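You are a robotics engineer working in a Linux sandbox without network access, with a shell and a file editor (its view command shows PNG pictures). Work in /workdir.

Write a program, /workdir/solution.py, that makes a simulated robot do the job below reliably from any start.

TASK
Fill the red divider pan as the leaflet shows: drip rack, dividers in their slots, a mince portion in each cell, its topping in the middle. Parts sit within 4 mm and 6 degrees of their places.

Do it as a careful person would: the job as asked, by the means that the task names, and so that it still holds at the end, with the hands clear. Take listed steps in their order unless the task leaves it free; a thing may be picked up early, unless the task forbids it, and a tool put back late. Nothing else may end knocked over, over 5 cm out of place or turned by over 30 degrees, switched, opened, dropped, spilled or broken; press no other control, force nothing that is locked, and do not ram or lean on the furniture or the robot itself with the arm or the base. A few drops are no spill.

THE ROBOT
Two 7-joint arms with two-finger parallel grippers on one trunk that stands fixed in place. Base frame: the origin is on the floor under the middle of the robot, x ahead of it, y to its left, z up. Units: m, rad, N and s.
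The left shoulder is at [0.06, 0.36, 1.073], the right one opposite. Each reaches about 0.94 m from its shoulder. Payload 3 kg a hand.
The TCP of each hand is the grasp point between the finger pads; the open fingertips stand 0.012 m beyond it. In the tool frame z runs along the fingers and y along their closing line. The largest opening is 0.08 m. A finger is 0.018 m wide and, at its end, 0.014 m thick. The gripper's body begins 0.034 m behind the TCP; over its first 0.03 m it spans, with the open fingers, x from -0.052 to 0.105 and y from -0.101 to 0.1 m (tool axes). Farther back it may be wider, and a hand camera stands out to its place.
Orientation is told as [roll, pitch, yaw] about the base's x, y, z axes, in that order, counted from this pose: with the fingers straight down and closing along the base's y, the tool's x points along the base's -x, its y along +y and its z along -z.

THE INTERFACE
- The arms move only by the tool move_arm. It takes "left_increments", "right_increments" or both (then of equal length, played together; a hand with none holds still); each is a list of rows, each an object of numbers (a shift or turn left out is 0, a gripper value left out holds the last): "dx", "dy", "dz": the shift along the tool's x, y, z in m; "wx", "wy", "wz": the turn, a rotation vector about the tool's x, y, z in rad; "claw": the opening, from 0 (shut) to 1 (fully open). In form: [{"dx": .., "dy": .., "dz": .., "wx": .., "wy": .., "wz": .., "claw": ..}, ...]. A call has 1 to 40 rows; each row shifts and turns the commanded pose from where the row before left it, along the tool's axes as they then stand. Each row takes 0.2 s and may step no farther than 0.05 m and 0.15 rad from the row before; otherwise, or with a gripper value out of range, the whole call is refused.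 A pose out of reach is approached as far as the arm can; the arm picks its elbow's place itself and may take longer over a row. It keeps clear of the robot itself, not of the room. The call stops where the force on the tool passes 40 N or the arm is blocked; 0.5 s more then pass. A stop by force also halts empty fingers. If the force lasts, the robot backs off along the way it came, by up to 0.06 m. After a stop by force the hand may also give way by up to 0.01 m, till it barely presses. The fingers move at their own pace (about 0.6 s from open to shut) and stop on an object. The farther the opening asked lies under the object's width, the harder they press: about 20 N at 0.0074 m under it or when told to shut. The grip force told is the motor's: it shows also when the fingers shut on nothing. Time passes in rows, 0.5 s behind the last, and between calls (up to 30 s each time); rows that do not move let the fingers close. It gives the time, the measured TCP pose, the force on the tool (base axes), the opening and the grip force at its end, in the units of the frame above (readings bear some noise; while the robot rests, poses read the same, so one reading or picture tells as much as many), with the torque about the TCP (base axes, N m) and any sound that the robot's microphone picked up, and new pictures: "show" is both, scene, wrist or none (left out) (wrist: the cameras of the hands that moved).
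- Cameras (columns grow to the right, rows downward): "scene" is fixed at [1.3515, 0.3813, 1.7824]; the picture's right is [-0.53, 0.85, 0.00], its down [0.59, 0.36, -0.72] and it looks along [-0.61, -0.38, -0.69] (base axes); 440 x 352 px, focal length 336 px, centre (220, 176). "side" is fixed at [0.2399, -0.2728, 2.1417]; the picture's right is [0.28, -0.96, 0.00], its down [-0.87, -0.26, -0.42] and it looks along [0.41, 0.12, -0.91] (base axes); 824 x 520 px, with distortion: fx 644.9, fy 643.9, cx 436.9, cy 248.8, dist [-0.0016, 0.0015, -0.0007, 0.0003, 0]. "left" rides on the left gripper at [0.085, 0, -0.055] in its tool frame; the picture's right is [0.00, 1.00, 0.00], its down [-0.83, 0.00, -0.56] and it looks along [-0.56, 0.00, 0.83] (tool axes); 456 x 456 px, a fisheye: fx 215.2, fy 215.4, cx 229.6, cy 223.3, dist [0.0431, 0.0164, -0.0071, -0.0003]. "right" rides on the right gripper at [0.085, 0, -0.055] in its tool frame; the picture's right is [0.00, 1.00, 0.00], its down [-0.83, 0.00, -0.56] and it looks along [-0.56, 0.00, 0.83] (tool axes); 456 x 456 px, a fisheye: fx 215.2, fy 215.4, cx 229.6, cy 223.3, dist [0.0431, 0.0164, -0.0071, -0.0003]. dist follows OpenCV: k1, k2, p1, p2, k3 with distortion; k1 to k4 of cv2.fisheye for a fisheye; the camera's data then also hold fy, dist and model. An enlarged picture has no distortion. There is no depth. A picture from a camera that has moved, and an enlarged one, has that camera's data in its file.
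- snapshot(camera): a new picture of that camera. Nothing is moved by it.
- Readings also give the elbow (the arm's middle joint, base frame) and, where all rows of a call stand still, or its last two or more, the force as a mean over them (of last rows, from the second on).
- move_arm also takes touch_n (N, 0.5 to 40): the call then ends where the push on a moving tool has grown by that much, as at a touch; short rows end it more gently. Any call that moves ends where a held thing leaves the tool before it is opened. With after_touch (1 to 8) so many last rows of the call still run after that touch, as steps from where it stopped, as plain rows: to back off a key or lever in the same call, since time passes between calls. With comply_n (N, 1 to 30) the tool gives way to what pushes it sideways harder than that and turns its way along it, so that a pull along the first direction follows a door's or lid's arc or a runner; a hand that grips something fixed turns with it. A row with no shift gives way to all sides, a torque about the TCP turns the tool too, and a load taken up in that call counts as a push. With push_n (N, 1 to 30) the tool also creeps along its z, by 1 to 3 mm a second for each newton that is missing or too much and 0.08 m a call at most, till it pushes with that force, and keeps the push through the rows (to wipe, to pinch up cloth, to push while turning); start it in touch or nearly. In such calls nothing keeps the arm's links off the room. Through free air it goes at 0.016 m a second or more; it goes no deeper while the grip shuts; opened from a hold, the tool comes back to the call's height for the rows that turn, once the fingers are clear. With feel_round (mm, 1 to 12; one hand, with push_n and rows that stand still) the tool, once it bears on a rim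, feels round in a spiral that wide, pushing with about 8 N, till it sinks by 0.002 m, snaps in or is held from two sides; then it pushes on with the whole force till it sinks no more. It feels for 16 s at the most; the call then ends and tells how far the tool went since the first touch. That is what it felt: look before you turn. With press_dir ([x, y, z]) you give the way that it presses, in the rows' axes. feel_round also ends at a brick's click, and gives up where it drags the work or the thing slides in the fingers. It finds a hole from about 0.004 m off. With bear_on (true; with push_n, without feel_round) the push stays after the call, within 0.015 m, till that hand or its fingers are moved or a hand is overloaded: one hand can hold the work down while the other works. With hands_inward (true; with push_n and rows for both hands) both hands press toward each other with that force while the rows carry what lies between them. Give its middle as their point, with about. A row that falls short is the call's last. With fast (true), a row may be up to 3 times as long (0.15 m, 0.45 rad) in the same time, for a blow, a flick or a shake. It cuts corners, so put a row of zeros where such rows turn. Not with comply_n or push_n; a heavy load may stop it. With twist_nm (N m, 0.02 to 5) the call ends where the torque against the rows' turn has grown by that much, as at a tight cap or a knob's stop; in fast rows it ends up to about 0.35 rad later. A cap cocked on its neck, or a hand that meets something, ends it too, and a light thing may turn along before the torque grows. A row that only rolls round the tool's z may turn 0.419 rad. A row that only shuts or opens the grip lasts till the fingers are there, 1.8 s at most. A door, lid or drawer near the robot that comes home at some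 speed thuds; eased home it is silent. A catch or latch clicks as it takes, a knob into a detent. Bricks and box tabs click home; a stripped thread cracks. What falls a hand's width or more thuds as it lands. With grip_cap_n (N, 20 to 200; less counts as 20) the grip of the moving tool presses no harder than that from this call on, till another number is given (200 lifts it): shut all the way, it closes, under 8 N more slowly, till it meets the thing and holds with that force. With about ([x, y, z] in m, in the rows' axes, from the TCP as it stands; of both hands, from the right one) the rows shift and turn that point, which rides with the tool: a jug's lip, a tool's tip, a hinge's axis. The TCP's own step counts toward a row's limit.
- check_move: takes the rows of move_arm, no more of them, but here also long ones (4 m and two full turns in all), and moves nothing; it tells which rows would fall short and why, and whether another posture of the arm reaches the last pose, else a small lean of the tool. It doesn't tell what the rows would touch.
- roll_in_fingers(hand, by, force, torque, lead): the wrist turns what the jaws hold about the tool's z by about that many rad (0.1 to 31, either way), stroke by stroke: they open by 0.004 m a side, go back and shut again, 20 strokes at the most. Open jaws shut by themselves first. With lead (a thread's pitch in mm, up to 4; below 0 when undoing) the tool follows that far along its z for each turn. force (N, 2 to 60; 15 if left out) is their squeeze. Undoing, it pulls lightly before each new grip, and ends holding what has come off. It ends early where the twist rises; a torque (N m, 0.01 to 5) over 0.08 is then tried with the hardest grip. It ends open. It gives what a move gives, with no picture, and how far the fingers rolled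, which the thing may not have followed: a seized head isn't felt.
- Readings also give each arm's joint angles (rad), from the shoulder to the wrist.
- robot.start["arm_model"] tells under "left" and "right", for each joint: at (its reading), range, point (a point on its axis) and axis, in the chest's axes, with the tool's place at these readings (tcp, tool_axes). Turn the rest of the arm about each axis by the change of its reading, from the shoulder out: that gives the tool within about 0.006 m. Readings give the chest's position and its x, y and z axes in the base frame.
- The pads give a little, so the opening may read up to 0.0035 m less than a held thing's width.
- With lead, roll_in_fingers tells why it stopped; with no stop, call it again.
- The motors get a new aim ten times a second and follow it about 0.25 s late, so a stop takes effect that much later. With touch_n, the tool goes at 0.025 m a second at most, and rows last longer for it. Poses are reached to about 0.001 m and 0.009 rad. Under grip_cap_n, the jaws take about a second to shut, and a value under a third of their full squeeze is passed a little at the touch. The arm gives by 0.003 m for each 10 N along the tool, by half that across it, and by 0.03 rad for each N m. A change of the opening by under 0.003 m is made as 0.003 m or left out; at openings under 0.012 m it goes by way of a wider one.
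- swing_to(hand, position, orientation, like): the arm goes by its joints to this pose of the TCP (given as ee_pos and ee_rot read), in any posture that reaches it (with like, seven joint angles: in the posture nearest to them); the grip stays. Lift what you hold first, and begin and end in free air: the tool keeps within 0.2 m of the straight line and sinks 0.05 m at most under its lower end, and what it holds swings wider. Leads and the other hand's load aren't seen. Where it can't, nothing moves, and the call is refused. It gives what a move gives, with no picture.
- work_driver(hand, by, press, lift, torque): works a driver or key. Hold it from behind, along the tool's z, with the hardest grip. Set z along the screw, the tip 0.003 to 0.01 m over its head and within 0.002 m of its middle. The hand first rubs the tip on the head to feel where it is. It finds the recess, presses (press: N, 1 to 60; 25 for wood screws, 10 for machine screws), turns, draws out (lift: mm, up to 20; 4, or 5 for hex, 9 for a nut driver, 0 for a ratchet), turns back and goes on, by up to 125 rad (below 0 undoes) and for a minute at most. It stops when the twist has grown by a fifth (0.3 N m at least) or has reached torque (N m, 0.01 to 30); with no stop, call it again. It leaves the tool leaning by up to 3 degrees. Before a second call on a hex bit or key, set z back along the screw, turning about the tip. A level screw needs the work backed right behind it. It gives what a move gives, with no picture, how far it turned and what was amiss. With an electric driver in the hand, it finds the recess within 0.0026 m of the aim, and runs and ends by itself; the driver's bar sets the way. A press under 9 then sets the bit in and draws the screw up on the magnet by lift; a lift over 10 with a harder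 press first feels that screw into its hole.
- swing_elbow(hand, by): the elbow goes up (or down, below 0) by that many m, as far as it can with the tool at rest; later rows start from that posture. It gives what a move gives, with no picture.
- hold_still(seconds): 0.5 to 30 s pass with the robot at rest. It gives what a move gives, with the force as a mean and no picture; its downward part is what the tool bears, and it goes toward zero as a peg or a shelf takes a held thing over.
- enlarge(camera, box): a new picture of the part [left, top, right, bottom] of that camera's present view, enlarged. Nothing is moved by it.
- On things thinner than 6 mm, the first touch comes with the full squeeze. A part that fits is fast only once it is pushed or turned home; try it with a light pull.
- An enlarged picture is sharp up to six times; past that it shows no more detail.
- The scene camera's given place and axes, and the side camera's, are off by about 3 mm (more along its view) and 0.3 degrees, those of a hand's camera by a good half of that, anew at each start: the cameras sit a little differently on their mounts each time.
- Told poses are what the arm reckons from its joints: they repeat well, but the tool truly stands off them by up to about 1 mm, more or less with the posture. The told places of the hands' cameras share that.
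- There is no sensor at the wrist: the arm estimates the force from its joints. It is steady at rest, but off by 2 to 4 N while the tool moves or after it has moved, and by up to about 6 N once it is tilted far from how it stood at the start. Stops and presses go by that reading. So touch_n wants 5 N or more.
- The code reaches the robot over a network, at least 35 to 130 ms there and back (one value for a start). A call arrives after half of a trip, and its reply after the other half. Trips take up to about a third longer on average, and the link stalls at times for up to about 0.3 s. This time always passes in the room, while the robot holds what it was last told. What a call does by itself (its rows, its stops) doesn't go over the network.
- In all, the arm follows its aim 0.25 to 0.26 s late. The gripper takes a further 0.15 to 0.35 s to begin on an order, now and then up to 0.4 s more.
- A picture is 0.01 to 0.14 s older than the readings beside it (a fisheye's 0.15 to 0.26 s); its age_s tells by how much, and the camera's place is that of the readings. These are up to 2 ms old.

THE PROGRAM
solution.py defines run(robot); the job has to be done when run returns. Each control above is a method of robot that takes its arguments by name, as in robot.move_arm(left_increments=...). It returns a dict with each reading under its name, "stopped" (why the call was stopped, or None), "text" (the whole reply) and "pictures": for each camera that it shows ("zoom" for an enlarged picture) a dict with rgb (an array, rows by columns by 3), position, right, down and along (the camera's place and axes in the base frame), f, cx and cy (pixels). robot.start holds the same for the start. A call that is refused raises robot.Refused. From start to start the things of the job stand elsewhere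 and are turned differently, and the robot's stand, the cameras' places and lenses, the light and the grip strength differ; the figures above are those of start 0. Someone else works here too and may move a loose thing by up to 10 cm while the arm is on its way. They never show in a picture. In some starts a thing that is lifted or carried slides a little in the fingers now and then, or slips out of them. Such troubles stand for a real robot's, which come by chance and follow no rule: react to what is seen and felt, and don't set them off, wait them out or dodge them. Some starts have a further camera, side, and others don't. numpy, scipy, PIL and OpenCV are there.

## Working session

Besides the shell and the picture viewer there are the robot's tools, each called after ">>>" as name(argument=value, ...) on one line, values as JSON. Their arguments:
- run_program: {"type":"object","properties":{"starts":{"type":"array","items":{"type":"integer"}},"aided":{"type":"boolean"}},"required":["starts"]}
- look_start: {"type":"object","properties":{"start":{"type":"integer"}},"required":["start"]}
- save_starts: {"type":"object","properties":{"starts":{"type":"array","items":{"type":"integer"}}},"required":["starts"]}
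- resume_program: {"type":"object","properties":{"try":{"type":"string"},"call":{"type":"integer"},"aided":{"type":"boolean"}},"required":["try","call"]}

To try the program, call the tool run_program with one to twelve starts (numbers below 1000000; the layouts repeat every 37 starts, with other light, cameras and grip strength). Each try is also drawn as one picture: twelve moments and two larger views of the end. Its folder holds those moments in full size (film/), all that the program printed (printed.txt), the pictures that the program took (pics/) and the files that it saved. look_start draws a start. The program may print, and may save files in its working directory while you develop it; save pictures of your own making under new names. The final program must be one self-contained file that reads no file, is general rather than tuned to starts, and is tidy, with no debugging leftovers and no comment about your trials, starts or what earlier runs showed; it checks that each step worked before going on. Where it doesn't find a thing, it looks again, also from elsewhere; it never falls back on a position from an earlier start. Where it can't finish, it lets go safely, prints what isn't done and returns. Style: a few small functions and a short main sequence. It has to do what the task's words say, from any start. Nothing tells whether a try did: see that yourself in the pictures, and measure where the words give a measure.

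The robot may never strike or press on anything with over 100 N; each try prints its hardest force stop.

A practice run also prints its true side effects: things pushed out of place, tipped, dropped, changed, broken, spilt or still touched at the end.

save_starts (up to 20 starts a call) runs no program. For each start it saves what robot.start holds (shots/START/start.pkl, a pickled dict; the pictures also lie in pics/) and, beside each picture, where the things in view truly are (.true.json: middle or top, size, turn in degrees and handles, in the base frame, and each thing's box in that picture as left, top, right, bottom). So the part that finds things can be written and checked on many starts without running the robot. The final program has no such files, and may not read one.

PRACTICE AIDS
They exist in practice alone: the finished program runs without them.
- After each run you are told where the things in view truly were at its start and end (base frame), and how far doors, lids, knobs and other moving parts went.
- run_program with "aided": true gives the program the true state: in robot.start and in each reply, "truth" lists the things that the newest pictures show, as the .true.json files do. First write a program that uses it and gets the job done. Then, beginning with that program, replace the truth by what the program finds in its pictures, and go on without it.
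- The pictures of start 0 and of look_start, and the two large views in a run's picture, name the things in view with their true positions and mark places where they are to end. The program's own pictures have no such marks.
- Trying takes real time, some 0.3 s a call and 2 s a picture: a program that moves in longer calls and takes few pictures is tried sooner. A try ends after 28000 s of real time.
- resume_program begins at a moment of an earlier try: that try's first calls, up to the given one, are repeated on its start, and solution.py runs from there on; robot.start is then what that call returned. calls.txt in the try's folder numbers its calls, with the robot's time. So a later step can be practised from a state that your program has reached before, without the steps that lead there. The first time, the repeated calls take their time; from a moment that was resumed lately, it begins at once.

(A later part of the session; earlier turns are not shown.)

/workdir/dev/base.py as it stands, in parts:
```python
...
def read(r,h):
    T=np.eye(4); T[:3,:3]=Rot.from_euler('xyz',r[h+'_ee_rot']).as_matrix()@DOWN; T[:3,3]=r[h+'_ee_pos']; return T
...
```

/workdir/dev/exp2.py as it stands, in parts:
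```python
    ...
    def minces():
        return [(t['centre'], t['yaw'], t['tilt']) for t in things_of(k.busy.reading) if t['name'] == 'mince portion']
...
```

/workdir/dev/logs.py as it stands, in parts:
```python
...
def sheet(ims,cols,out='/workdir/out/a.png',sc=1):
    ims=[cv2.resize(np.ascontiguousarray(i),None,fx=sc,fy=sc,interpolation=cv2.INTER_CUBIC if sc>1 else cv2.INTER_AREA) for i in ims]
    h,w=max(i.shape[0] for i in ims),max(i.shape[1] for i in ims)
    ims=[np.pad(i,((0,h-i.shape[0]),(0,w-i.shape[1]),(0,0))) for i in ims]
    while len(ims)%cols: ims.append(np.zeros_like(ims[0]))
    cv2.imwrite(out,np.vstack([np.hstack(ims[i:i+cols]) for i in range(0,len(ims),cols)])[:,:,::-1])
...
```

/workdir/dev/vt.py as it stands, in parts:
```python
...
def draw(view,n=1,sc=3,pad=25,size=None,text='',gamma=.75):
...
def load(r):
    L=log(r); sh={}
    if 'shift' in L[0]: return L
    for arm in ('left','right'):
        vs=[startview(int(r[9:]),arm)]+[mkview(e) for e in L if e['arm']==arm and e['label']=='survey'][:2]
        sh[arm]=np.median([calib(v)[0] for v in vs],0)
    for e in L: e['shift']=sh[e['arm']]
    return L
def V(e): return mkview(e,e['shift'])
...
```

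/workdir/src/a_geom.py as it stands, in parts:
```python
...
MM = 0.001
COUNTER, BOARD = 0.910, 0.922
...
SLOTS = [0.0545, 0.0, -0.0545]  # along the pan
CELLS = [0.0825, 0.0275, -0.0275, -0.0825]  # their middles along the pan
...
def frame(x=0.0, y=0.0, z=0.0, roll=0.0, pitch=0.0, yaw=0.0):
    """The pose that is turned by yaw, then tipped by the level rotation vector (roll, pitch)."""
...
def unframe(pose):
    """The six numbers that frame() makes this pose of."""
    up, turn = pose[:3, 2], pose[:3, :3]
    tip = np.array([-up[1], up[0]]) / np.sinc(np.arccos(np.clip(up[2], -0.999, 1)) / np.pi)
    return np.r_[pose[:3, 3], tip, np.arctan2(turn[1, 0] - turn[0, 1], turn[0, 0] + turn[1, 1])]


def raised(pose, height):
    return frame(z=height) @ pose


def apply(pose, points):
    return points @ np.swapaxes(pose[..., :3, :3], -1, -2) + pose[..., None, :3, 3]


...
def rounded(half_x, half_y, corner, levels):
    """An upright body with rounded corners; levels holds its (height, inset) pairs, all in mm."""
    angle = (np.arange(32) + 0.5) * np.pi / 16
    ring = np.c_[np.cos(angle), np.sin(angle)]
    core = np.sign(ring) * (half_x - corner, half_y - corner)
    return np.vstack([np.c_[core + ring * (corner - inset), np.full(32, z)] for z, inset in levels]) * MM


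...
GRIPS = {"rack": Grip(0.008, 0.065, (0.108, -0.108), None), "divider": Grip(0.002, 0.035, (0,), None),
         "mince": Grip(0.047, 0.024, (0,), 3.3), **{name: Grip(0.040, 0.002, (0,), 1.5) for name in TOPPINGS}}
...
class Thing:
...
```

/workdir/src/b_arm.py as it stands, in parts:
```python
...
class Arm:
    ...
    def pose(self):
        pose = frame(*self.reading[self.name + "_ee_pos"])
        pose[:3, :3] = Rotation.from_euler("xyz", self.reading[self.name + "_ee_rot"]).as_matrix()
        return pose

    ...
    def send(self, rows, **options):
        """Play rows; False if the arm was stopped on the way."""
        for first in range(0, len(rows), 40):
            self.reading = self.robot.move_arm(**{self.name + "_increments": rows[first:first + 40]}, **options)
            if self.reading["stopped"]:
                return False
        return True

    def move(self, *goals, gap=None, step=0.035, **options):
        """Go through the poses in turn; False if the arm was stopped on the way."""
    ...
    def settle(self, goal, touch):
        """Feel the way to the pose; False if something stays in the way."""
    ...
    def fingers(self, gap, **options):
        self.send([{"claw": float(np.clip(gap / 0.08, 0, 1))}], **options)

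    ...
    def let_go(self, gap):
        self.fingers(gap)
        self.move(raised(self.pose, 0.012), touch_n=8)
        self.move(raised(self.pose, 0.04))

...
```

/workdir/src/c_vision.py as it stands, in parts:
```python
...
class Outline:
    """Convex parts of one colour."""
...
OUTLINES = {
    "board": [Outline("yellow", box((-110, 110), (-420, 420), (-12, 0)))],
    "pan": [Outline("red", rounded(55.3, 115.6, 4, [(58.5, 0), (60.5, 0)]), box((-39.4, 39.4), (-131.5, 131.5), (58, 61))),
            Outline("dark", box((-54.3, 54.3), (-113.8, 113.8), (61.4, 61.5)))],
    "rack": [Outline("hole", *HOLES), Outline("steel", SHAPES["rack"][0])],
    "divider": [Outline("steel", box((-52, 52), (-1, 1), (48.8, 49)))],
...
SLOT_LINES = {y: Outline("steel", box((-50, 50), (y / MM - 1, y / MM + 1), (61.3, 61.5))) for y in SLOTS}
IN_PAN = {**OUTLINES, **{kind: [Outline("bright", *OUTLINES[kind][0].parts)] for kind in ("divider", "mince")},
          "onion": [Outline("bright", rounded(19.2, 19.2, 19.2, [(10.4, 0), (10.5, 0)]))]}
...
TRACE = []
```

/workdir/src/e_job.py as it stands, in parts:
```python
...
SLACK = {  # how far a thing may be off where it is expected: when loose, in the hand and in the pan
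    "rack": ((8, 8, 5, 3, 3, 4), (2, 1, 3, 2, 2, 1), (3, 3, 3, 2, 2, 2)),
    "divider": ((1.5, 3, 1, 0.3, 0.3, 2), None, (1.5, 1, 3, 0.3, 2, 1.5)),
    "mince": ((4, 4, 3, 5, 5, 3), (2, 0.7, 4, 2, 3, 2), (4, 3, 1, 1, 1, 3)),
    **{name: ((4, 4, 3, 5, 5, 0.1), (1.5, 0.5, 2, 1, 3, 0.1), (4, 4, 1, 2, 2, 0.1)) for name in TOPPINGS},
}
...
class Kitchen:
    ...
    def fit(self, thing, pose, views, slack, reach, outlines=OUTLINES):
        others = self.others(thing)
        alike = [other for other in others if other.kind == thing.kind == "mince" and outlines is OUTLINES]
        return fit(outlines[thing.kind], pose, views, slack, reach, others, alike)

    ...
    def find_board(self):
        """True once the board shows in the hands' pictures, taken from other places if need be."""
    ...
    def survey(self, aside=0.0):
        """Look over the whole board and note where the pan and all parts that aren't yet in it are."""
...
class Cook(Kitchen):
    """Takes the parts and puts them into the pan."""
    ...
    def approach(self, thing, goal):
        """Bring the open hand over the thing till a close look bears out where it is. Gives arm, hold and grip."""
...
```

```bash
cd /workdir; sed -n '/^1[6-9][0-9]/p' runs/019_start46/calls.txt | head -40 | cut -c1-150; grep -n "pinch\|STOP" runs/019_start46/notes.txt | tail -12; ls dev
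```

```text
160 380.6 s move_arm
161 381.6 s move_arm
162 382.8 s move_arm
163 388.1 s move_arm
164 392.1 s move_arm
165 393.6 s move_arm
166 400.4 s move_arm
167 401.9 s move_arm
168 407.6 s move_arm
169 409.1 s move_arm
170 411.7 s move_arm
171 413.2 s move_arm
172 415.9 s move_arm
173 417.4 s move_arm
174 420.1 s move_arm
175 421.7 s move_arm
176 439.7 s move_arm
177 441.3 s move_arm
178 442.7 s move_arm
179 444.1 s move_arm
180 445.2 s move_arm
181 446.6 s hold_still
182 447.1 s move_arm
183 447.9 s move_arm
184 453.2 s move_arm
185 454.8 s move_arm
186 456.3 s move_arm
187 458.6 s move_arm
188 459.3 s move_arm
189 460.1 s move_arm
190 461.1 s move_arm
191 462.1 s move_arm
192 463.1 s move_arm
193 466.7 s move_arm
194 468.2 s move_arm
195 473.3 s move_arm
196 474.8 s move_arm
197 476.1 s move_arm
198 477.5 s move_arm
199 478.6 s move_arm
22:192 pinch left 1.9 20.8 lean [-0.0, -0.0, -89.0]
27:223 pinch left 46.0 4.0 lean [-1.0, -20.0, -3.0]
34:273 pinch left 46.0 4.4 lean [-3.0, -30.0, -6.0]
39:310 pinch right 46.0 4.7 lean [39.0, -6.0, 81.0]
46:366 pinch right 46.0 4.4 lean [-0.0, -19.0, -1.0]
55:447 pinch left 36.7 16.8 lean [0.0, -0.0, -89.0]
56:447 STOP  the held thing left the tool; the [604.2, -126.9, 941.5] 36.7 17.6
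61:480 pinch left 37.0 18.2 lean [-0.0, 0.0, -60.0]
62:480 STOP  the held thing left the tool; the [624.4, 41.8, 939.7] 37.0 17.8
67:517 pinch right 39.3 2.1 lean [-7.0, -0.0, -90.0]
72:563 STOP  the held thing left the tool; the [589.8, -44.0, 932.1] 35.9 18.3
73:565 pinch left 35.9 17.9 lean [8.0, -1.0, -12.0]
aid1.py
aidlib.py
base.py
build.sh
cal.py
common.py
d005.npy
d007.npy
exp1.py
exp2.py
logs.py
meas.py
mont.py
plantest.py
reach.py
spy.py
t_grip.py
t_off.py
vt.py
```

```bash
cd /workdir; cat > dev/exp3.py <<'E'


def run(robot):
    cook = Cook(robot); cook.find_board(); cook.survey(); rng = np.random.default_rng(0); out = open('exp.txt', 'w')
    for kind in ('onion', 'mince'):
        thing = min([t for t in cook.loose if t.kind == kind], key=lambda t: t.pose[0, 3] + abs(t.pose[1, 3]))
        arm, hold, grip = cook.approach(thing, thing.pose)
        if arm is None: print('no', kind); continue
        arm.move(raised(grip, .02)); arm.settle(grip, 6); W = GRIPS[kind].width; asked = W - .0012 - GRIPS[kind].force / 3300
        def rd(): return f"{arm.gap * 1000:.1f}/{arm.squeeze:.1f}{'S' if arm.reading['stopped'] else ''}"
        for variant in 'ABCDE':
            print('\n', kind, variant, asked, end=': ', file=out)
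            for rep in range(8):
                arm.move(grip @ frame(0, (-1) ** rep * .0015), gap=W + .016); arm.send([{}] * 2); log = []
                if variant == 'A': arm.fingers(asked, grip_cap_n=20)
                if variant == 'B': arm.fingers(asked, grip_cap_n=200)
                if variant == 'C': arm.fingers(W + .002, grip_cap_n=20); log.append(rd()); arm.fingers(asked)
                if variant == 'D': arm.fingers(W + .002, grip_cap_n=200); log.append(rd()); arm.fingers(asked)
                if variant == 'E': arm.send([{'claw': asked / .08, 'dx': 1e-4}] + [{}] * 3, grip_cap_n=200)
                log.append(rd()); arm.reading = robot.hold_still(seconds=.8); log.append(rd())
                print(*log, end=' | ', file=out, flush=True); arm.fingers(W + .016)
        arm.let_go(W + .016)
E
cat src/a_geom.py src/c_vision.py src/b_arm.py src/d_plan.py src/e_job.py dev/exp3.py > solution.py
```

```text
(no output)
```

>>> run_program(starts=[46,38], aided=true)

```text
start 46: the program ran to its end; ended at 560 s after 458 calls; force stops 0; side effects: none; picture: runs/020_start46/film.png
truly, at the start (base frame, m): red divider pan middle [0.72, 0.202, 0.953], turned 2.0 degrees; drip rack middle [0.765, 0.46, 0.964], turned -90.0 degrees; pan divider middle [0.673, 0.515, 0.946], turned -90.0 degrees; pan divider middle [0.673, 0.38, 0.946], turned -90.0 degrees; pan divider middle [0.63, 0.45, 0.946], turned -90.0 degrees; mince portion middle [0.82, 0.036, 0.943], turned -11.0 degrees; onion slice middle [0.606, -0.127, 0.927], turned 134.0 degrees; mince portion middle [0.765, -0.078, 0.943], turned -93.0 degrees; green pepper ring middle [0.625, 0.042, 0.927], turned -72.0 degrees; mince portion middle [0.745, -0.158, 0.943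], turned -95.0 degrees; boiled egg slice middle [0.673, -0.272, 0.923], turned -43.0 degrees; mince portion middle [0.765, -0.23, 0.943], turned -91.0 degrees; orange pepper ring middle [0.595, -0.044, 0.923], turned -90.0 degrees; trivet middle [0.675, -0.43, 0.919], turned -85.0 degrees; long yellow board middle [0.715, 0.16, 0.922], turned -90.0 degrees
truly, at the end (base frame, m): red divider pan middle [0.72, 0.202, 0.953], turned 2.0 degrees; drip rack middle [0.765, 0.46, 0.964], turned -90.0 degrees; pan divider middle [0.673, 0.515, 0.946], turned -90.0 degrees; pan divider middle [0.673, 0.38, 0.946], turned -90.0 degrees; pan divider middle [0.63, 0.45, 0.946], turned -90.0 degrees; mince portion middle [0.82, 0.036, 0.943], turned -11.0 degrees; onion slice middle [0.599, -0.127, 0.925], turned 131.0 degrees; mince portion middle [0.768, -0.08, 0.943], turned -93.0 degrees; green pepper ring middle [0.625, 0.042, 0.927], turned -72.0 degrees; mince portion middle [0.745, -0.158, 0.943], turned -95.0 degrees; boiled egg slice middle [0.673, -0.272, 0.923], turned -43.0 degrees; mince portion middle [0.765, -0.23, 0.943], turned -91.0 degrees; orange pepper ring middle [0.595, -0.044, 0.923], turned -90.0 degrees; wooden spatula middle [0.99, -0.16, 0.916], turned -6.0 degrees; long yellow board middle [0.715, 0.16, 0.922], turned -90.0 degrees; loaf tin middle [1.024, 0.17, 0.948], turned -118.0 degrees

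start 38: the program ran to its end; ended at 566 s after 456 calls; force stops 0; side effects: none; picture: runs/020_start38/film.png
truly, at the start (base frame, m): red divider pan middle [0.685, 0.068, 0.953], turned 91.0 degrees; drip rack middle [0.793, 0.43, 0.96], turned 108.0 degrees; pan divider middle [0.673, 0.415, 0.946], turned -90.0 degrees; pan divider middle [0.673, 0.28, 0.946], turned -90.0 degrees; pan divider middle [0.63, 0.35, 0.946], turned -90.0 degrees; mince portion middle [0.765, -0.102, 0.943], turned -88.0 degrees; onion slice middle [0.679, -0.298, 0.927], turned 159.0 degrees; mince portion middle [0.765, -0.178, 0.943], turned -93.0 degrees; green pepper ring middle [0.798, 0.113, 0.927], turned 128.0 degrees; mince portion middle [0.765, -0.254, 0.943], turned -89.0 degrees; boiled egg slice middle [0.591, -0.264, 0.922], turned -17.0 degrees; mince portion middle [0.765, -0.33, 0.943], turned -91.0 degrees; orange pepper ring middle [0.797, -0.037, 0.927], turned -37.0 degrees; long yellow board middle [0.715, 0.06, 0.922], turned -90.0 degrees; trivet middle [0.675, -0.53, 0.919], turned -85.0 degrees
truly, at the end (base frame, m): red divider pan middle [0.685, 0.068, 0.953], turned 91.0 degrees; drip rack middle [0.793, 0.43, 0.96], turned 108.0 degrees; pan divider middle [0.673, 0.415, 0.946], turned -90.0 degrees; pan divider middle [0.673, 0.28, 0.946], turned -90.0 degrees; pan divider middle [0.63, 0.35, 0.946], turned -90.0 degrees; mince portion middle [0.766, -0.104, 0.943], turned -88.0 degrees; onion slice middle [0.68, -0.299, 0.927], turned 168.0 degrees; mince portion middle [0.765, -0.178, 0.943], turned -93.0 degrees; green pepper ring middle [0.798, 0.113, 0.927], turned 128.0 degrees; mince portion middle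 [0.765, -0.254, 0.943], turned -89.0 degrees; boiled egg slice middle [0.59, -0.264, 0.922], turned -17.0 degrees; mince portion middle [0.765, -0.33, 0.943], turned -91.0 degrees; orange pepper ring middle [0.797, -0.037, 0.927], turned -37.0 degrees; long yellow board middle [0.715, 0.06, 0.922], turned -90.0 degrees; wooden spatula middle [0.99, -0.26, 0.916], turned -6.0 degrees; loaf tin middle [1.024, 0.07, 0.948], turned -118.0 degrees
```

```bash
cd /workdir; cat runs/020_start*/exp.txt runs/020_start*/printed.txt
```

```text
 onion A 0.038345454545454544: 36.1/27.5S 36.1/27.9 | 39.1/2.9 39.1/2.9 | 39.1/3.2 39.1/2.5 | 38.9/3.0 38.9/3.7 | 38.9/3.0 38.9/3.9 | 40.9/0.0 38.9/4.1 | 38.9/3.7 38.9/3.0 | 39.1/3.6 38.9/3.5 | 
 onion B 0.038345454545454544: 38.9/3.5 38.9/3.5 | 38.9/3.8 38.9/3.5 | 38.9/3.3 38.9/3.6 | 36.1/27.4S 36.1/28.0 | 39.1/3.2 39.1/3.3 | 38.9/3.0 38.9/3.4 | 38.9/3.6 38.9/3.0 | 36.1/27.3 36.1/27.9 | 
 onion C 0.038345454545454544: 42.1/0.0 38.9/2.8 38.9/2.5 | 41.9/0.0 38.2/5.8 38.2/6.6 | 42.1/0.0 38.9/2.1 38.9/2.7 | 41.9/0.1 38.6/2.7 38.6/2.8 | 41.6/0.1 36.1/27.4 36.1/27.4 | 42.1/0.2 38.9/2.7 38.9/2.5 | 41.9/0.1 36.1/27.9 36.1/27.9 | 42.1/0.1 38.9/3.0 38.9/3.0 | 
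 onion D 0.038345454545454544: 41.9/0.1 38.0/5.9 38.0/6.4 | 42.1/0.0 38.9/2.5 38.9/2.4 | 41.9/0.1 38.0/6.4 38.0/6.5 | 42.1/0.0 38.9/2.5 38.9/2.8 | 41.9/0.0 38.0/6.3 38.0/6.2 | 42.1/0.1 38.9/2.4 38.9/2.3 | 41.9/0.1 36.1/27.2 36.1/27.5 | 42.1/0.0 38.9/2.7 38.9/2.9 | 
 onion E 0.038345454545454544: 38.0/6.3 38.0/6.1 | 38.9/2.9 38.9/2.3 | 38.0/6.5 38.0/6.2 | 38.9/3.1 38.9/2.9 | 36.1/27.0 36.1/27.3 | 38.9/2.3 38.9/2.6 | 36.1/26.9 36.1/27.6 | 38.9/2.3 38.9/2.4 | 
 mince A 0.0448: 44.9/2.8S 45.3/2.9 | 45.3/3.3 45.3/3.4 | 44.6/6.8S 44.6/7.0 | 42.3/27.0 42.3/26.6 | 45.1/1.6 45.3/1.0 | 44.2/6.9 44.2/6.1 | 44.2/6.1 44.2/6.1 | 44.2/5.7 44.2/6.0 | 
 mince B 0.0448: 44.2/6.2 44.2/5.9 | 44.2/6.0 44.2/6.2 | 44.2/5.9 44.2/6.1 | 44.2/6.3 44.2/6.3 | 44.2/6.5 44.2/6.1 | 44.2/6.2 44.2/5.9 | 44.2/5.9 44.2/6.0 | 44.2/6.0 44.2/6.2 | 
 mince C 0.0448: 49.2/0.0 44.2/6.1 44.2/6.2 | 49.0/0.1 44.2/6.0 44.2/6.4 | 49.0/0.1 44.2/6.1 44.2/6.4 | 49.0/0.1 44.2/6.0 44.2/5.8 | 48.8/0.3 45.1/0.9 45.1/1.4 | 49.0/0.3 44.2/5.9 44.2/6.4 | 48.5/0.0 45.1/1.5 45.1/1.7 | 49.2/0.5 44.2/5.7 44.2/5.8 | 
 mince D 0.0448: 49.0/0.0 44.2/6.3 44.2/5.9 | 49.0/0.2 44.2/6.2 44.2/6.0 | 49.0/0.0 44.2/6.0 44.2/6.3 | 49.0/0.2 44.2/6.4 44.2/6.1 | 49.0/0.7 44.2/6.7 44.2/5.8 | 49.0/0.0 44.2/5.6 44.2/6.1 | 49.2/0.2 44.2/6.7 44.2/5.8 | 49.0/0.2 44.2/6.1 44.2/6.1 | 
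 mince E 0.0448: 44.2/6.6 44.2/6.1 | 44.2/6.0 44.2/5.6 | 44.2/6.3 44.2/6.0 | 44.2/5.9 44.2/6.2 | 44.2/6.5 44.2/6.4 | 44.2/5.9 44.2/6.3 | 44.2/6.2 44.2/5.9 | 44.2/5.9 44.2/5.7 | 
 onion A 0.038345454545454544: 39.1/2.2 39.1/1.7 | 38.0/0.0 38.0/0.0 | 38.0/0.0 38.0/0.0 | 38.0/0.0 38.0/0.1 | 38.0/0.0 38.0/0.1 | 38.0/0.1 38.0/0.1 | 38.0/0.0 38.0/0.0 | 38.0/0.0 38.0/0.0 | 
 onion B 0.038345454545454544: 38.0/0.1 38.0/0.0 | 38.0/0.1 38.0/0.2 | 38.0/0.0 38.0/0.0 | 38.0/0.1 38.0/0.1 | 38.0/0.0 38.0/0.0 | 38.0/0.1 38.0/0.2 | 38.0/0.1 38.0/0.0 | 38.0/0.2 38.0/0.0 | 
 onion C 0.038345454545454544: 42.0/0.1 38.0/0.2 38.0/0.1 | 42.0/0.0 38.0/0.0 38.0/0.1 | 42.0/0.0 38.0/0.1 38.0/0.1 | 42.0/0.1 38.0/0.0 38.0/0.1 | 42.0/0.1 38.0/0.0 38.0/0.1 | 42.0/0.1 38.0/0.0 38.0/0.0 | 42.0/0.1 38.0/0.1 38.0/0.0 | 42.0/0.0 38.0/0.0 38.0/0.0 | 
 onion D 0.038345454545454544: 42.0/0.0 38.0/0.0 38.0/0.0 | 42.0/0.1 38.0/0.1 38.0/0.1 | 42.0/0.0 38.0/0.1 38.0/0.0 | 42.0/0.0 38.0/0.1 38.0/0.1 | 42.0/0.1 38.0/0.0 38.0/0.0 | 42.0/0.0 38.0/0.0 38.0/0.1 | 42.0/0.1 38.0/0.1 38.0/0.1 | 42.0/0.1 38.0/0.0 38.0/0.1 | 
 onion E 0.038345454545454544: 38.0/0.0 38.0/0.0 | 38.0/0.1 38.0/0.1 | 38.0/0.1 38.0/0.1 | 38.0/0.0 38.0/0.0 | 38.0/0.0 38.0/0.0 | 38.0/0.0 38.0/0.1 | 38.0/0.1 38.0/0.1 | 38.0/0.0 38.0/0.0 | 
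 mince A 0.0448: 45.8/4.7 46.0/4.7 | 46.0/4.9 45.8/4.8 | 46.0/4.9 46.0/4.9 | 45.8/5.4 45.8/4.6 | 45.8/5.1 45.8/4.9 | 45.8/4.5 45.8/5.1 | 46.0/4.8 46.0/4.2 | 46.0/4.8 46.0/5.3 | 
 mince B 0.0448: 46.0/4.7 46.0/4.7 | 46.0/4.7 46.0/4.1 | 46.0/4.8 45.8/4.1 | 45.8/5.2 45.8/5.1 | 46.0/5.2 45.8/4.7 | 46.0/4.1 46.0/4.5 | 45.8/4.9 45.8/5.1 | 45.8/5.5 45.8/4.9 | 
 mince C 0.0448: 48.9/0.1 46.0/4.3 46.0/4.0 | 48.9/0.0 45.8/4.7 45.8/5.0 | 48.9/0.4 45.8/5.1 45.8/5.1 | 48.7/0.0 46.0/4.9 46.0/4.8 | 48.9/0.2 45.8/5.0 45.8/4.8 | 48.9/0.4 45.8/4.8 45.8/3.9 | 48.7/0.0 45.8/4.9 45.8/4.8 | 48.7/0.0 46.2/2.9 46.2/3.2 | 
 mince D 0.0448: 49.3/0.1 46.2/3.8 46.2/3.5 | 49.1/0.0 46.0/4.5 46.0/4.0 | 48.9/0.2 45.8/4.8 45.8/4.8 | 48.7/0.0 45.8/4.8 45.8/5.0 | 48.7/0.1 45.8/4.4 45.8/4.4 | 48.9/0.3 45.8/4.8 45.8/5.0 | 48.9/0.3 46.0/4.4 46.0/4.6 | 48.9/0.5 45.8/5.3 45.8/5.0 | 
 mince E 0.0448: 46.0/4.4 46.0/4.7 | 46.0/4.7 46.0/4.4 | 45.8/4.6 45.8/4.8 | 45.8/5.4 45.8/5.3 | 45.8/5.3 45.8/5.4 | 46.2/2.6 46.2/3.4 | 46.0/4.0 46.0/4.3 | 46.0/4.7 46.0/4.3 | 
```

```bash
cd /workdir; cat > dev/acc.py <<'E'
import sys,glob,re,numpy as np
np.set_printoptions(precision=1,suppress=True,linewidth=200)
R={}; worst=[]
for f in sorted(g for p in sys.argv[1:] for g in glob.glob(f'/workdir/runs/{p}*/notes.txt')):
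    last={}
    for l in open(f):
        m=re.match(r'\d+ (PUT|BAD) (\d+) ([a-z ]+) (-?\d+) [\d.]+ (\[.*?\]) (\[.*?\]) true (\[.*?\]) (\d+) (-?\d+)',l)
        if m:
            k,y=m[3],int(m[4]); e,t=np.array(eval(m[5]))[:2],np.array(eval(m[7]))[:2]
            sg=np.array([1,np.sign(y) or 1]); R.setdefault((k if k in('mince','rack','divider') else 'top',abs(y)),[]).append(np.r_[(e-t)*sg,t*sg]); last[k,y]=(np.hypot(*t),t,e,m[2])
    if len(last)>=12: k=max(last,key=lambda k:last[k][0]); print(f.split('/')[3],k,'%.1f'%last[k][0],*last[k][1:])
for k,a in sorted(R.items()): a=np.array(a); print(k,len(a),'meas err mean',a[:,:2].mean(0),'sd',a[:,:2].std(0),'max',abs(a[:,:2]).max(0),'| true mean',a[:,2:].mean(0),'sd',a[:,2:].std(0))
E
python dev/acc.py 018 019; grep -h "SLIDE mince" -A1 -B1 runs/019*/notes.txt | grep -v "^--" | grep -v "pre \|SURVEY" | cut -c1-120 | head -50
```

```text
018_start39 ('mince', -82) 3.2 [2.  2.5] [1.9 0.9] 37
018_start40 ('mince', -82) 3.6 [-1.   3.5] [0.4 2. ] 37
018_start51 ('mince', -82) 2.6 [-0.6  2.5] [0.  2.3] 33
018_start53 ('mince', 82) 2.5 [ 1.7 -1.8] [ 1.5 -0.3] 21
019_start38 ('mince', 82) 3.0 [-1.6 -2.5] [ 0.7 -1.5] 29
019_start41 ('mince', -28) 2.5 [ 0.5 -2.5] [ 0.5 -0.8] 30
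019_start43 ('mince', 28) 2.5 [-2.  -1.5] [-0.5 -0.6] 27
019_start44 ('onion', 82) 2.1 [-1.8  1.1] [-1.9  0.3] 54
019_start45 ('mince', 28) 2.5 [2.  1.5] [2.1 0.6] 24
019_start46 ('mince', 82) 2.9 [ 2.9 -0.5] [ 1.3 -0.4] 25
019_start47 ('mince', 82) 2.7 [-1.  -2.5] [-0.2 -2. ] 20
019_start48 ('mince', -82) 3.5 [0.  3.5] [0.  1.2] 31
019_start52 ('green pepper', 28) 3.0 [ 2.9 -0.6] [ 1.7 -0.8] 48
019_start54 ('mince', -82) 2.7 [1.  2.5] [1.8 1.1] 38
019_start58 ('rack', 0) 2.3 [2.1 0.9] [ 1.4 -0.3] 8
019_start68 ('mince', 82) 4.3 [-3.5 -2.5] [-2.  -1.2] 20
('divider', 0) 21 meas err mean [0.1 0.5] sd [1.1 0.9] max [2.3 2.7] | true mean [ 0.  -0.1] sd [0.8 0.7]
('divider', 54) 35 meas err mean [-0.   0.1] sd [1.  0.5] max [2.1 1.4] | true mean [ 0.2 -0. ] sd [0.9 0.5]
('mince', 28) 40 meas err mean [ 0.4 -0. ] sd [0.9 1. ] max [2.2 2.4] | true mean [0. 0.] sd [1.4 1.1]
('mince', 82) 51 meas err mean [0.7 0.8] sd [1.  0.9] max [3.  3.5] | true mean [ 0.  -1.4] sd [1.8 1.7]
('rack', 0) 37 meas err mean [ 0.1 -1.7] sd [ 0.8 13.2] max [ 2.1 20.3] | true mean [ 0.2 -0.4] sd [1.  2.3]
('top', 28) 67 meas err mean [0.1 0.1] sd [0.6 0.6] max [1.8 1.6] | true mean [ 0.2 -0.1] sd [1.5 1. ]
('top', 82) 53 meas err mean [0.3 0.1] sd [0.7 0.6] max [2.  1.6] | true mean [ 0.1 -0.6] sd [1.2 1.6]
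313 BAD 28 mince 82 0.88 [1.8, -2.7, 0.0] [-0.0, 0.0, 1.0] true [0.4, -3.5, 0.0] 0 1
313 SLIDE mince [-1.82, 2.67]
338 PUT 29 mince 82 0.91 [0.7, -1.5, 0.0] [-0.0, 0.0, 0.0] true [-1.6, -2.5, 0.0] 0 0
379 BAD 32 mince 28 0.91 [2.7, 0.0, 0.0] [-0.0, 1.0, 1.0] true [0.5, -0.5, 0.0] 0 2
379 SLIDE mince [-2.74, -0.08]
404 PUT 33 mince 28 0.88 [1.0, 0.3, 0.0] [-0.0, 1.0, 1.0] true [-0.5, -0.5, 0.0] 0 1
225 BAD 22 mince 82 0.76 [1.3, -2.8, -0.0] [0.0, 0.0, 1.0] true [0.6, -3.5, 0.0] 0 1
225 SLIDE mince [-2.81, -1.3]
246 PUT 23 mince 82 0.77 [0.6, -0.9, 0.0] [0.0, -0.0, 0.0] true [-0.4, -1.5, 0.0] 0 0
319 BAD 29 mince -28 0.85 [2.3, 3.9, -0.0] [-0.0, -0.0, -1.0] true [2.5, 1.5, 0.0] 0 1
319 SLIDE mince [3.84, -2.32]
340 PUT 30 mince -28 0.81 [0.5, -0.8, 0.0] [-0.0, 0.0, 3.0] true [0.5, -2.5, 0.0] 0 1
351 BAD 33 mince -82 0.87 [1.9, 1.6, 0.0] [-0.0, 0.0, 0.0] true [1.0, 2.5, 0.0] 0 1
351 SLIDE mince [-1.93, -1.61]
374 BAD 34 mince -82 0.88 [2.3, 1.3, 0.0] [-0.0, 1.0, 0.0] true [0.0, 1.5, 0.0] 0 1
296 BAD 27 mince 28 0.82 [-1.2, 3.0, -0.0] [-0.0, -0.0, -1.0] true [-1.7, 2.4, 0.0] 0 1
296 SLIDE mince [3.17, -0.44]
312 PUT 28 mince 28 0.77 [-0.3, -0.3, 0.0] [-0.0, -1.0, 2.0] true [-0.3, -0.2, 0.0] 0 2
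381 BAD 34 mince -82 0.83 [-2.8, 0.6, -0.0] [-0.0, 0.0, -1.0] true [-3.3, 1.8, 0.0] 0 0
381 SLIDE mince [1.91, 2.14]
398 PUT 35 mince -82 0.86 [-0.1, 0.1, -0.0] [0.0, -0.0, 0.0] true [-0.6, 1.0, 0.0] 0 0
265 BAD 20 mince 82 0.87 [3.6, 1.1, -0.0] [-0.0, 0.0, -0.0] true [3.0, 1.5, 0.0] 0 0
265 SLIDE mince [-3.56, -1.07]
282 PUT 21 mince 82 0.89 [0.2, 0.1, -0.0] [0.0, 0.0, -0.0] true [-1.0, 0.5, 0.0] 0 0
404 BAD 30 mince -82 0.93 [-2.8, -0.5, -0.0] [-0.0, -0.0, -1.0] true [-4.0, 0.5, 0.0] 0 -1
404 SLIDE mince [2.78, 0.48]
432 PUT 31 mince -82 0.94 [-1.7, -0.1, 0.0] [-0.0, 0.0, -1.0] true [-2.0, 0.5, 0.0] 0 -1
243 BAD 24 mince 82 0.91 [3.7, 0.7, -0.0] [-0.0, -0.0, -1.0] true [4.9, 0.4, 0.0] 0 0
243 SLIDE mince [-0.85, 3.71]
260 PUT 25 mince 82 0.86 [1.3, -0.4, 0.0] [-0.0, -0.0, -0.0] true [2.9, -0.5, 0.0] 0 0
334 BAD 31 mince -28 0.79 [-1.5, -3.5, 0.0] [0.0, -0.0, 0.0] true [-1.0, -1.5, 0.0] 0 3
334 SLIDE mince [3.58, -1.35]
350 PUT 32 mince -28 0.71 [-0.7, 0.8, -0.0] [0.0, 0.0, 3.0] true [-0.9, 2.5, 0.0] 0 2
252 SLIDE mince [-27.0, -46.77]
310 BAD 25 mince 28 0.87 [2.7, -0.2, -0.0] [0.0, 0.0, -1.0] true [2.0, -0.5, 0.0] 0 -1
310 SLIDE mince [-2.7, 0.21]
334 PUT 26 mince 28 0.88 [0.1, 0.2, 0.0] [-0.0, 0.0, -1.0] true [0.0, 0.5, 0.0] 0 0
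347 SLIDE mince [-54.0, 0.0]
401 BAD 31 mince -28 0.86 [2.7, -0.2, 0.0] [-0.0, 0.0, 2.0] true [2.0, -0.5, 0.0] 0 1
401 SLIDE mince [-2.71, 0.18]
419 PUT 32 mince -28 0.86 [1.3, -0.5, -0.0] [-0.0, 0.0, 1.0] true [0.0, -0.5, 0.0] 0 1
457 BAD 35 mince -82 0.88 [2.8, 1.5, 0.0] [-0.0, 0.0, -1.0] true [2.0, 3.5, 0.0] 0 1
457 SLIDE mince [-2.85, -1.48]
474 PUT 36 mince -82 0.9 [-0.3, 0.8, 0.0] [-0.0, 1.0, 1.0] true [-1.0, 1.5, 0.0] 0 1
251 BAD 20 mince 82 0.87 [2.8, -0.9, -0.0] [0.0, 0.0, 0.0] true [1.0, -1.5, 0.0] 0 1
251 SLIDE mince [-2.84, 0.9]
268 PUT 21 mince 82 0.88 [0.5, -0.5, 0.0] [-0.0, 0.0, 0.0] true [-2.0, -0.5, 0.0] 0 1
388 BAD 30 mince -82 0.83 [1.0, 2.5, 0.0] [-0.0, 1.0, -1.0] true [1.0, 4.5, 0.0] 0 0
388 SLIDE mince [-1.02, -2.49]
404 PUT 31 mince -82 0.87 [0.0, 1.2, -0.0] [-0.0, 0.0, -1.0] true [0.0, 3.5, 0.0] 0 1
```

```bash
cd /workdir; cat > /tmp/w0.py <<'E'
exec(open('/workdir/dev/vt.py').read())
import glob,os,re
D=[]
for f in sorted(glob.glob('runs/01[89]*/notes.txt')):
    r=f.split('/')[1]; L=None
    for l in open(f):
        m=re.match(r'\d+ (PUT|BAD) (\d+) (mince) (-?\d+) [\d.]+ (\[.*?\]) (\[.*?\]) true (\[.*?\]) (\d+) (-?\d+)',l)
        if m:
            L=L or load(r); e=L[int(m[2])]; e=dict(e,run=r,idx=int(m[2]),along=min(CELLS,key=lambda c:abs(c*1000-int(m[4]))),true=np.array(eval(m[7])),meas=np.array(eval(m[5]))); D.append(e)
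pickle.dump(D,open('/tmp/minces.pkl','wb')); print(len(D))
E
python /tmp/w0.py; cat > /tmp/w1.py <<'E'
exec(open('/workdir/dev/vt.py').read())
D=pickle.load(open('/tmp/minces.pkl','rb'))
def setup(e):
    v=V(e); P0=[P for k,P in e['things'] if k=='pan'][0]
    pl={k:P for k,P in e['placed'].items() if k!=('mince',e['along'],.013)}
    inside=[Thing(k[0],P) for k,P in pl.items() if k[0]!='divider']
    Q,q=fit([SLOT_LINES[y] for y in SLOTS]+OUTLINES['pan'],P0,[v],(6,6,1,.2,.2,3),.006,inside)
    x,y,*_,yaw=unframe(Q); Q=frame(x,y,BOARD,yaw=yaw)
    return v,Q,[Thing('pan',Q)]+[Thing(k[0],Q@inv(P0)@P) for k,P in pl.items()]
if __name__=='__main__':
    D.sort(key=lambda e:-norm((e['meas']-e['true'])[:2])); ims=[]
    for e in D[:9]:
        v,Q,others=setup(e); TRACE.clear(); pl=Q@frame(0,e['along'],.013)
        P,q=fit(IN_PAN['mince'],pl,[v],SLACK['mince'][2],.008,others)
        ims.append(draw(v,size=400,text=f"{e['run'][-2:]} {e['along']} m{e['meas'][:2]} t{e['true'][:2]}",gamma=.55,pad=18))
    sheet(ims,3)
E
python /tmp/w1.py
```

```text
91
```

View /workdir/out/a.png

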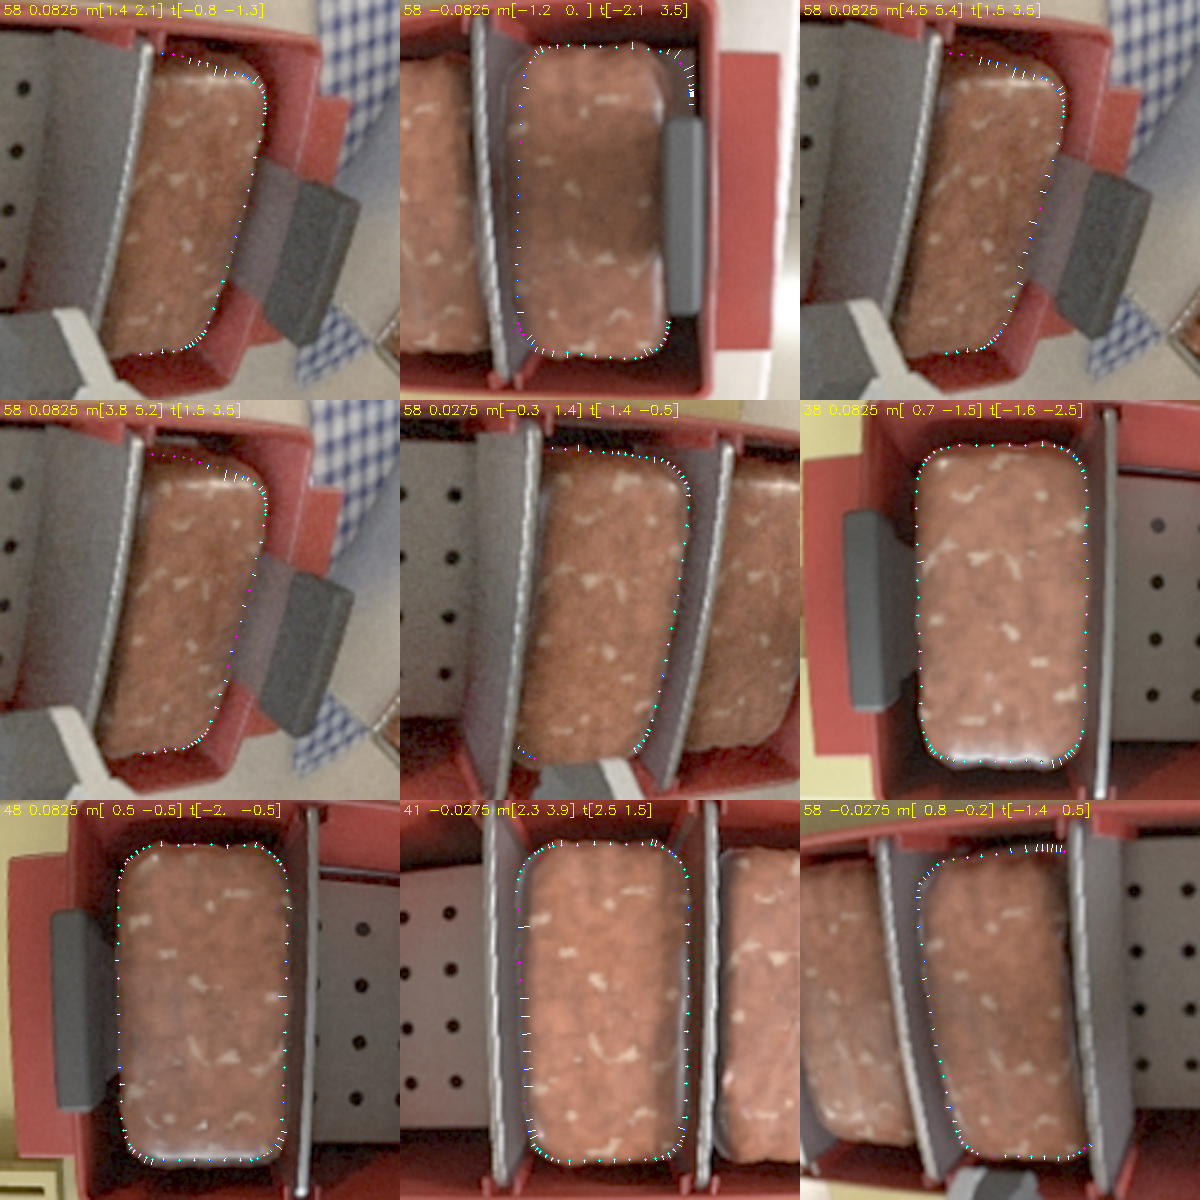

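```bash
cd /workdir; cat > /tmp/w2.py <<'E'
__name__='x'
exec(open('/tmp/w1.py').read())
S=[(e,*setup(e)) for e in D]
def ev(name,out,slack,reach=.008):
    E=[]
    for e,v,Q,others in S:
        pl=Q@frame(0,e['along'],.013)
        P,q=max([fit(out,pl@frame(x),[v],slack,reach,others) for x in (0,-.006,.006)],key=lambda r:r[1]); TRACE.clear()
        d=(apply(inv(pl)@P,np.array([[0,0,.021]]))[0]-(0,0,.021))/MM
        E.append(np.r_[(d-e['true'])[:2]*(1,np.sign(e['along'])),d[2],q,abs(e['along'])>.05])
    E=np.array(E); a,b=E[E[:,4]==0],E[E[:,4]==1]
    print(f'{name:26}','mid',a[:,:2].mean(0),a[:,:2].std(0),'end',b[:,:2].mean(0),b[:,:2].std(0),'p90 %.2f'%np.percentile(norm(E[:,:2],axis=1),90),'z %.1f'%E[:,2].mean(),'q',np.percentile(E[:,3],[0,10,50]),flush=True); return E
def M(dx=0,dy=0): return rounded(44.4-dx, 23-dy, 11, [(0, 3), (1, 1), (3.5, 0), (34, 0), (38, 1.2), (40.6, 3.7), (41.8, 8)])
T=(4,3,.2,.2,.2,3)
if len(sys.argv)==1:
  ev('now',IN_PAN['mince'],SLACK['mince'][2])
  ev('tight',IN_PAN['mince'],T)
  ev('tight mince',OUTLINES['mince'],T)
  ev('tight both',OUTLINES['mince']+IN_PAN['mince'],T)
  for dx,dy in((0,.6),(-.6,0),(0,-.6),(-.6,-.6)): ev(f'bright {dx} {dy}',[Outline('bright',M(dx,dy))],T)
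E
time python /tmp/w2.py
```

```text
now                        mid [ 0.36 -0.03] [0.94 1.  ] end [0.71 0.8 ] [0.95 0.88] p90 2.29 z 1.0 q [0.59 0.74 0.86]
tight                      mid [ 0.33 -0.08] [0.94 1.03] end [0.67 0.88] [1.03 0.82] p90 2.25 z 0.1 q [0.59 0.73 0.86]
tight mince                mid [ 0.44 -0.12] [0.97 0.9 ] end [0.7  0.62] [1.05 1.  ] p90 2.50 z 0.1 q [0.36 0.56 0.72]
tight both                 mid [ 0.37 -0.02] [0.83 0.79] end [0.59 0.78] [0.93 0.81] p90 2.03 z 0.2 q [0.62 0.68 0.79]
bright 0 0.6               mid [ 0.24 -0.05] [0.94 1.03] end [0.65 1.06] [1.08 0.84] p90 2.21 z 0.1 q [0.57 0.74 0.85]
bright -0.6 0              mid [ 0.45 -0.05] [0.83 0.99] end [0.59 0.88] [0.83 0.84] p90 2.21 z 0.0 q [0.61 0.74 0.86]
bright 0 -0.6              mid [ 0.35 -0.09] [0.93 1.01] end [0.68 0.62] [1.01 0.78] p90 2.38 z 0.0 q [0.59 0.71 0.85]
bright -0.6 -0.6           mid [ 0.46 -0.09] [0.84 1.01] end [0.6 0.6] [0.86 0.81] p90 2.21 z -0.0 q [0.6  0.71 0.84]
real	2m49.084s
user	2m43.457s
sys	0m5.791s
```

```bash
cd /workdir; sed -n '/mince/,$p' runs/019_start58/notes.txt | cut -c1-130 | sed -n 1,62p; grep -h "BAD" runs/019*/notes.txt | grep -v mince | cut -c1-130;  grep -l "LOST" runs/*/notes.txt
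```

```text
35    mince err[-0.8, 2.9, 2.2] tilt 0/0 yaw -0.1
35    egg err[0.2, 4.6, 1.6] tilt 32/23 yaw 0.0
73 pre 6 rack 0.86 err[1.0, -0.8, -0.2] tilt 1/0 yaw 0.1
77 pinch left 7.8 42.6 lean [-0.0, -9.0, 0.0]
85 held 7 0.9 [-1.6, -0.7, 0.5] [-0.0, 0.0, 0.0] err[-0.5, -0.2, 0.7] tilt 0/1 yaw 0.3
85 pan True 0.72 [-1.1, -0.99] err[0.4, -1.2, 0.0] tilt 0/0 yaw -0.3
100 PUT 8 rack 0 0.82 [1.4, -0.3, 0.0] [-0.0, 1.0, 0.0] true [2.1, 0.9, 0.0] 0 0
106 pre 9 divider 0.74 err[0.7, 0.5, 0.5] tilt 0/0 yaw 0.1
110 pinch left 1.6 42.9 lean [-40.0, -0.0, -90.0]
116 held 10 None [-0.0, 0.0, 0.0] [0.0, -0.0, -0.0] err[0.4, 1.2, -0.8] tilt 0/0 yaw 0.3
116 pan True 0.68 [-0.84, -0.46] err[0.9, -0.7, 0.0] tilt 0/0 yaw -1.6
119 STOP  the force on the tool changed by  [823.6, 43.6, 1029.7] 1.6 43.1
129 PUT 11 divider 54 0.88 [-0.0, -0.3, 0.0] [0.0, -0.0, 0.0] true [0.8, -0.5, 0.0] 0 0
134 pre 12 divider 0.88 err[0.4, 0.5, 0.1] tilt 0/0 yaw 0.1
138 pinch left 1.6 43.0 lean [-10.0, 0.0, -90.0]
144 held 13 None [-0.0, -0.0, -0.0] [0.0, -0.0, 0.0] err[-0.3, -0.0, -0.9] tilt 0/0 yaw -0.2
144 pan True 0.79 [-1.64, -0.93] err[-0.3, -0.2, 0.0] tilt 0/0 yaw 0.2
155 PUT 14 divider 0 0.9 [0.8, -0.0, 0.0] [0.0, -0.0, 0.0] true [1.0, -0.1, 0.0] 0 0
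161 pre 15 divider 0.71 err[-0.3, 0.2, 0.4] tilt 0/0 yaw -0.3
165 pinch left 1.6 43.5 lean [0.0, -0.0, -90.0]
172 held 16 None [0.0, -0.0, 0.0] [-0.0, -0.0, -0.0] err[-0.2, 0.8, -0.2] tilt 0/0 yaw -0.4
172 pan True 0.75 [0.24, -0.68] err[0.1, -0.4, 0.0] tilt 0/0 yaw 0.1
176 STOP  the force on the tool changed by  [714.5, 36.2, 982.4] 1.6 43.5
182 PUT 17 divider -54 0.82 [-0.5, -0.6, 0.0] [-0.0, 0.0, 1.0] true [1.1, -0.6, 0.0] 0 0
194 pre 18 mince 0.89 err[-0.0, -1.1, 1.2] tilt 0/0 yaw 0.8
200 pinch left 45.8 5.2 lean [-0.0, 0.0, 8.0]
206 held 19 0.79 [0.4, 0.3, 0.4] [1.0, 0.0, -0.0] err[0.1, -1.0, 1.3] tilt 1/1 yaw 0.2
209 STOP  the force on the tool changed by  [746.9, 160.8, 959.9] 45.8 4.7
212 RELAY mince
220 pre 20 mince 0.75 err[-1.2, -1.2, 0.8] tilt 1/0 yaw -2.8
225 pinch left 45.8 6.1 lean [-35.0, -18.0, -63.0]
233 held 21 0.83 [-0.9, -0.3, -1.3] [-0.0, 0.0, 0.0] err[-0.2, -0.1, -0.5] tilt 6/6 yaw -0.9
233 pan True 0.8 [-0.61, 0.03] err[-0.6, 0.2, 0.0] tilt 0/0 yaw -0.5
246 BAD 22 mince 82 0.59 [3.8, 5.2, 0.0] [-0.0, 0.0, -1.0] true [1.5, 3.5, 0.0] 0 1
246 SLIDE mince [-5.43, 3.51]
249 BAD 23 mince 82 0.62 [4.5, 5.4, -0.0] [-0.0, 0.0, -1.0] true [1.5, 3.5, 0.0] 0 1
249 SLIDE mince [-5.68, 4.17]
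267 BAD 24 mince 82 0.79 [1.4, 2.1, -0.0] [-0.0, 0.0, -1.0] true [-0.8, -1.3, 0.0] 0 1
279 pre 25 mince 0.85 err[-0.6, 0.1, -0.1] tilt 0/0 yaw -0.1
284 pinch right 45.6 5.5 lean [-0.0, -10.0, -3.0]
288 STOP  the held thing left the tool; the [787.0, -153.7, 978.3] 44.4 0.1
291 LOST mince
295 BAD 26 mince 28 0.13 unseen true [-0.8, 53.7, 0.0] 0 1
321 SURVEY 30 missing []
344 pre 31 mince 0.61 err[0.4, 0.3, 0.2] tilt 0/0 yaw -1.3
350 pinch right 45.9 6.1 lean [21.0, -34.0, 31.0]
353 STOP  the held thing left the tool; the [795.3, -131.1, 978.2] 44.4 0.1
356 LOST mince
361 BAD 32 mince 28 0.18 unseen true [-0.8, 53.7, 0.0] 0 1
386 SURVEY 36 missing []
386    onion err[-7.0, 3.6, -4.0] tilt 28/24 yaw 0.0
409 pre 37 mince 0.59 err[0.1, 0.5, 0.1] tilt 0/0 yaw -0.5
415 pinch right 45.6 6.4 lean [27.0, -29.0, 43.0]
422 held 38 0.62 [4.5, -0.4, -1.5] [-1.0, 1.0, 2.0] err[-0.9, 5.3, -0.1] tilt 1/0 yaw 1.5
422 pan True 0.66 [-0.67, 1.6] err[-0.6, 2.3, 0.0] tilt 0/0 yaw 0.2
433 BAD 39 mince 28 0.69 [2.3, 0.8, -0.0] [-0.0, -0.0, -0.0] true [2.5, 0.4, 0.0] 0 -1
433 SLIDE mince [-0.91, 2.25]
457 PUT 40 mince 28 0.83 [-0.3, 1.4, 0.0] [0.0, 0.0, 0.0] true [1.4, -0.5, 0.0] 0 -1
467 pre 41 mince 0.84 err[-1.7, 1.1, 0.2] tilt 0/0 yaw -0.0
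467 SLIDE mince [-46.77, 27.0]
499 pre 43 mince 0.83 err[-1.5, -0.0, -0.4] tilt 0/0 yaw -0.4
505 pinch right 45.6 5.9 lean [0.0, -20.0, 0.0]
536 BAD 45 orange pepper -82 0.75 [1.2, 5.3, 0.0] [-0.0, 0.0, 0.0] true [1.4, 4.5, -0.3] 0 0
544 BAD 47 egg -28 0.92 [9.5, -1.7, 0.0] [0.0, 0.0, 0.0] true [9.3, -1.6, -0.3] 0 0
561 BAD 41 egg -28 0.93 [-1.1, -2.9, -0.0] [-0.0, 0.0, 0.0] true [-1.0, -2.5, -0.3] 0 -0
499 BAD 46 green pepper 28 0.77 [-1.4, -2.6, 0.0] [0.0, 0.0, 0.0] true [-1.1, -2.4, -0.3] 0 -0
593 BAD 54 green pepper 28 0.77 [-1.5, -2.5, 0.0] [0.0, -0.0, 0.0] true [-1.1, -2.4, -0.3] 0 -0
565 BAD 44 orange pepper -82 0.76 [0.5, 3.9, -0.0] [0.0, -0.0, 0.0] true [0.0, 4.5, -0.3] 0 0
631 BAD 52 egg -28 0.92 [2.1, -1.4, -0.0] [-0.0, 0.0, 0.0] true [2.0, -0.5, -0.3] 0 0
468 BAD 39 egg -28 0.93 [-1.6, 2.7, -0.0] [-0.0, 0.0, 0.0] true [-1.7, 3.6, -0.3] 0 0
runs/019_start58/notes.txt
```

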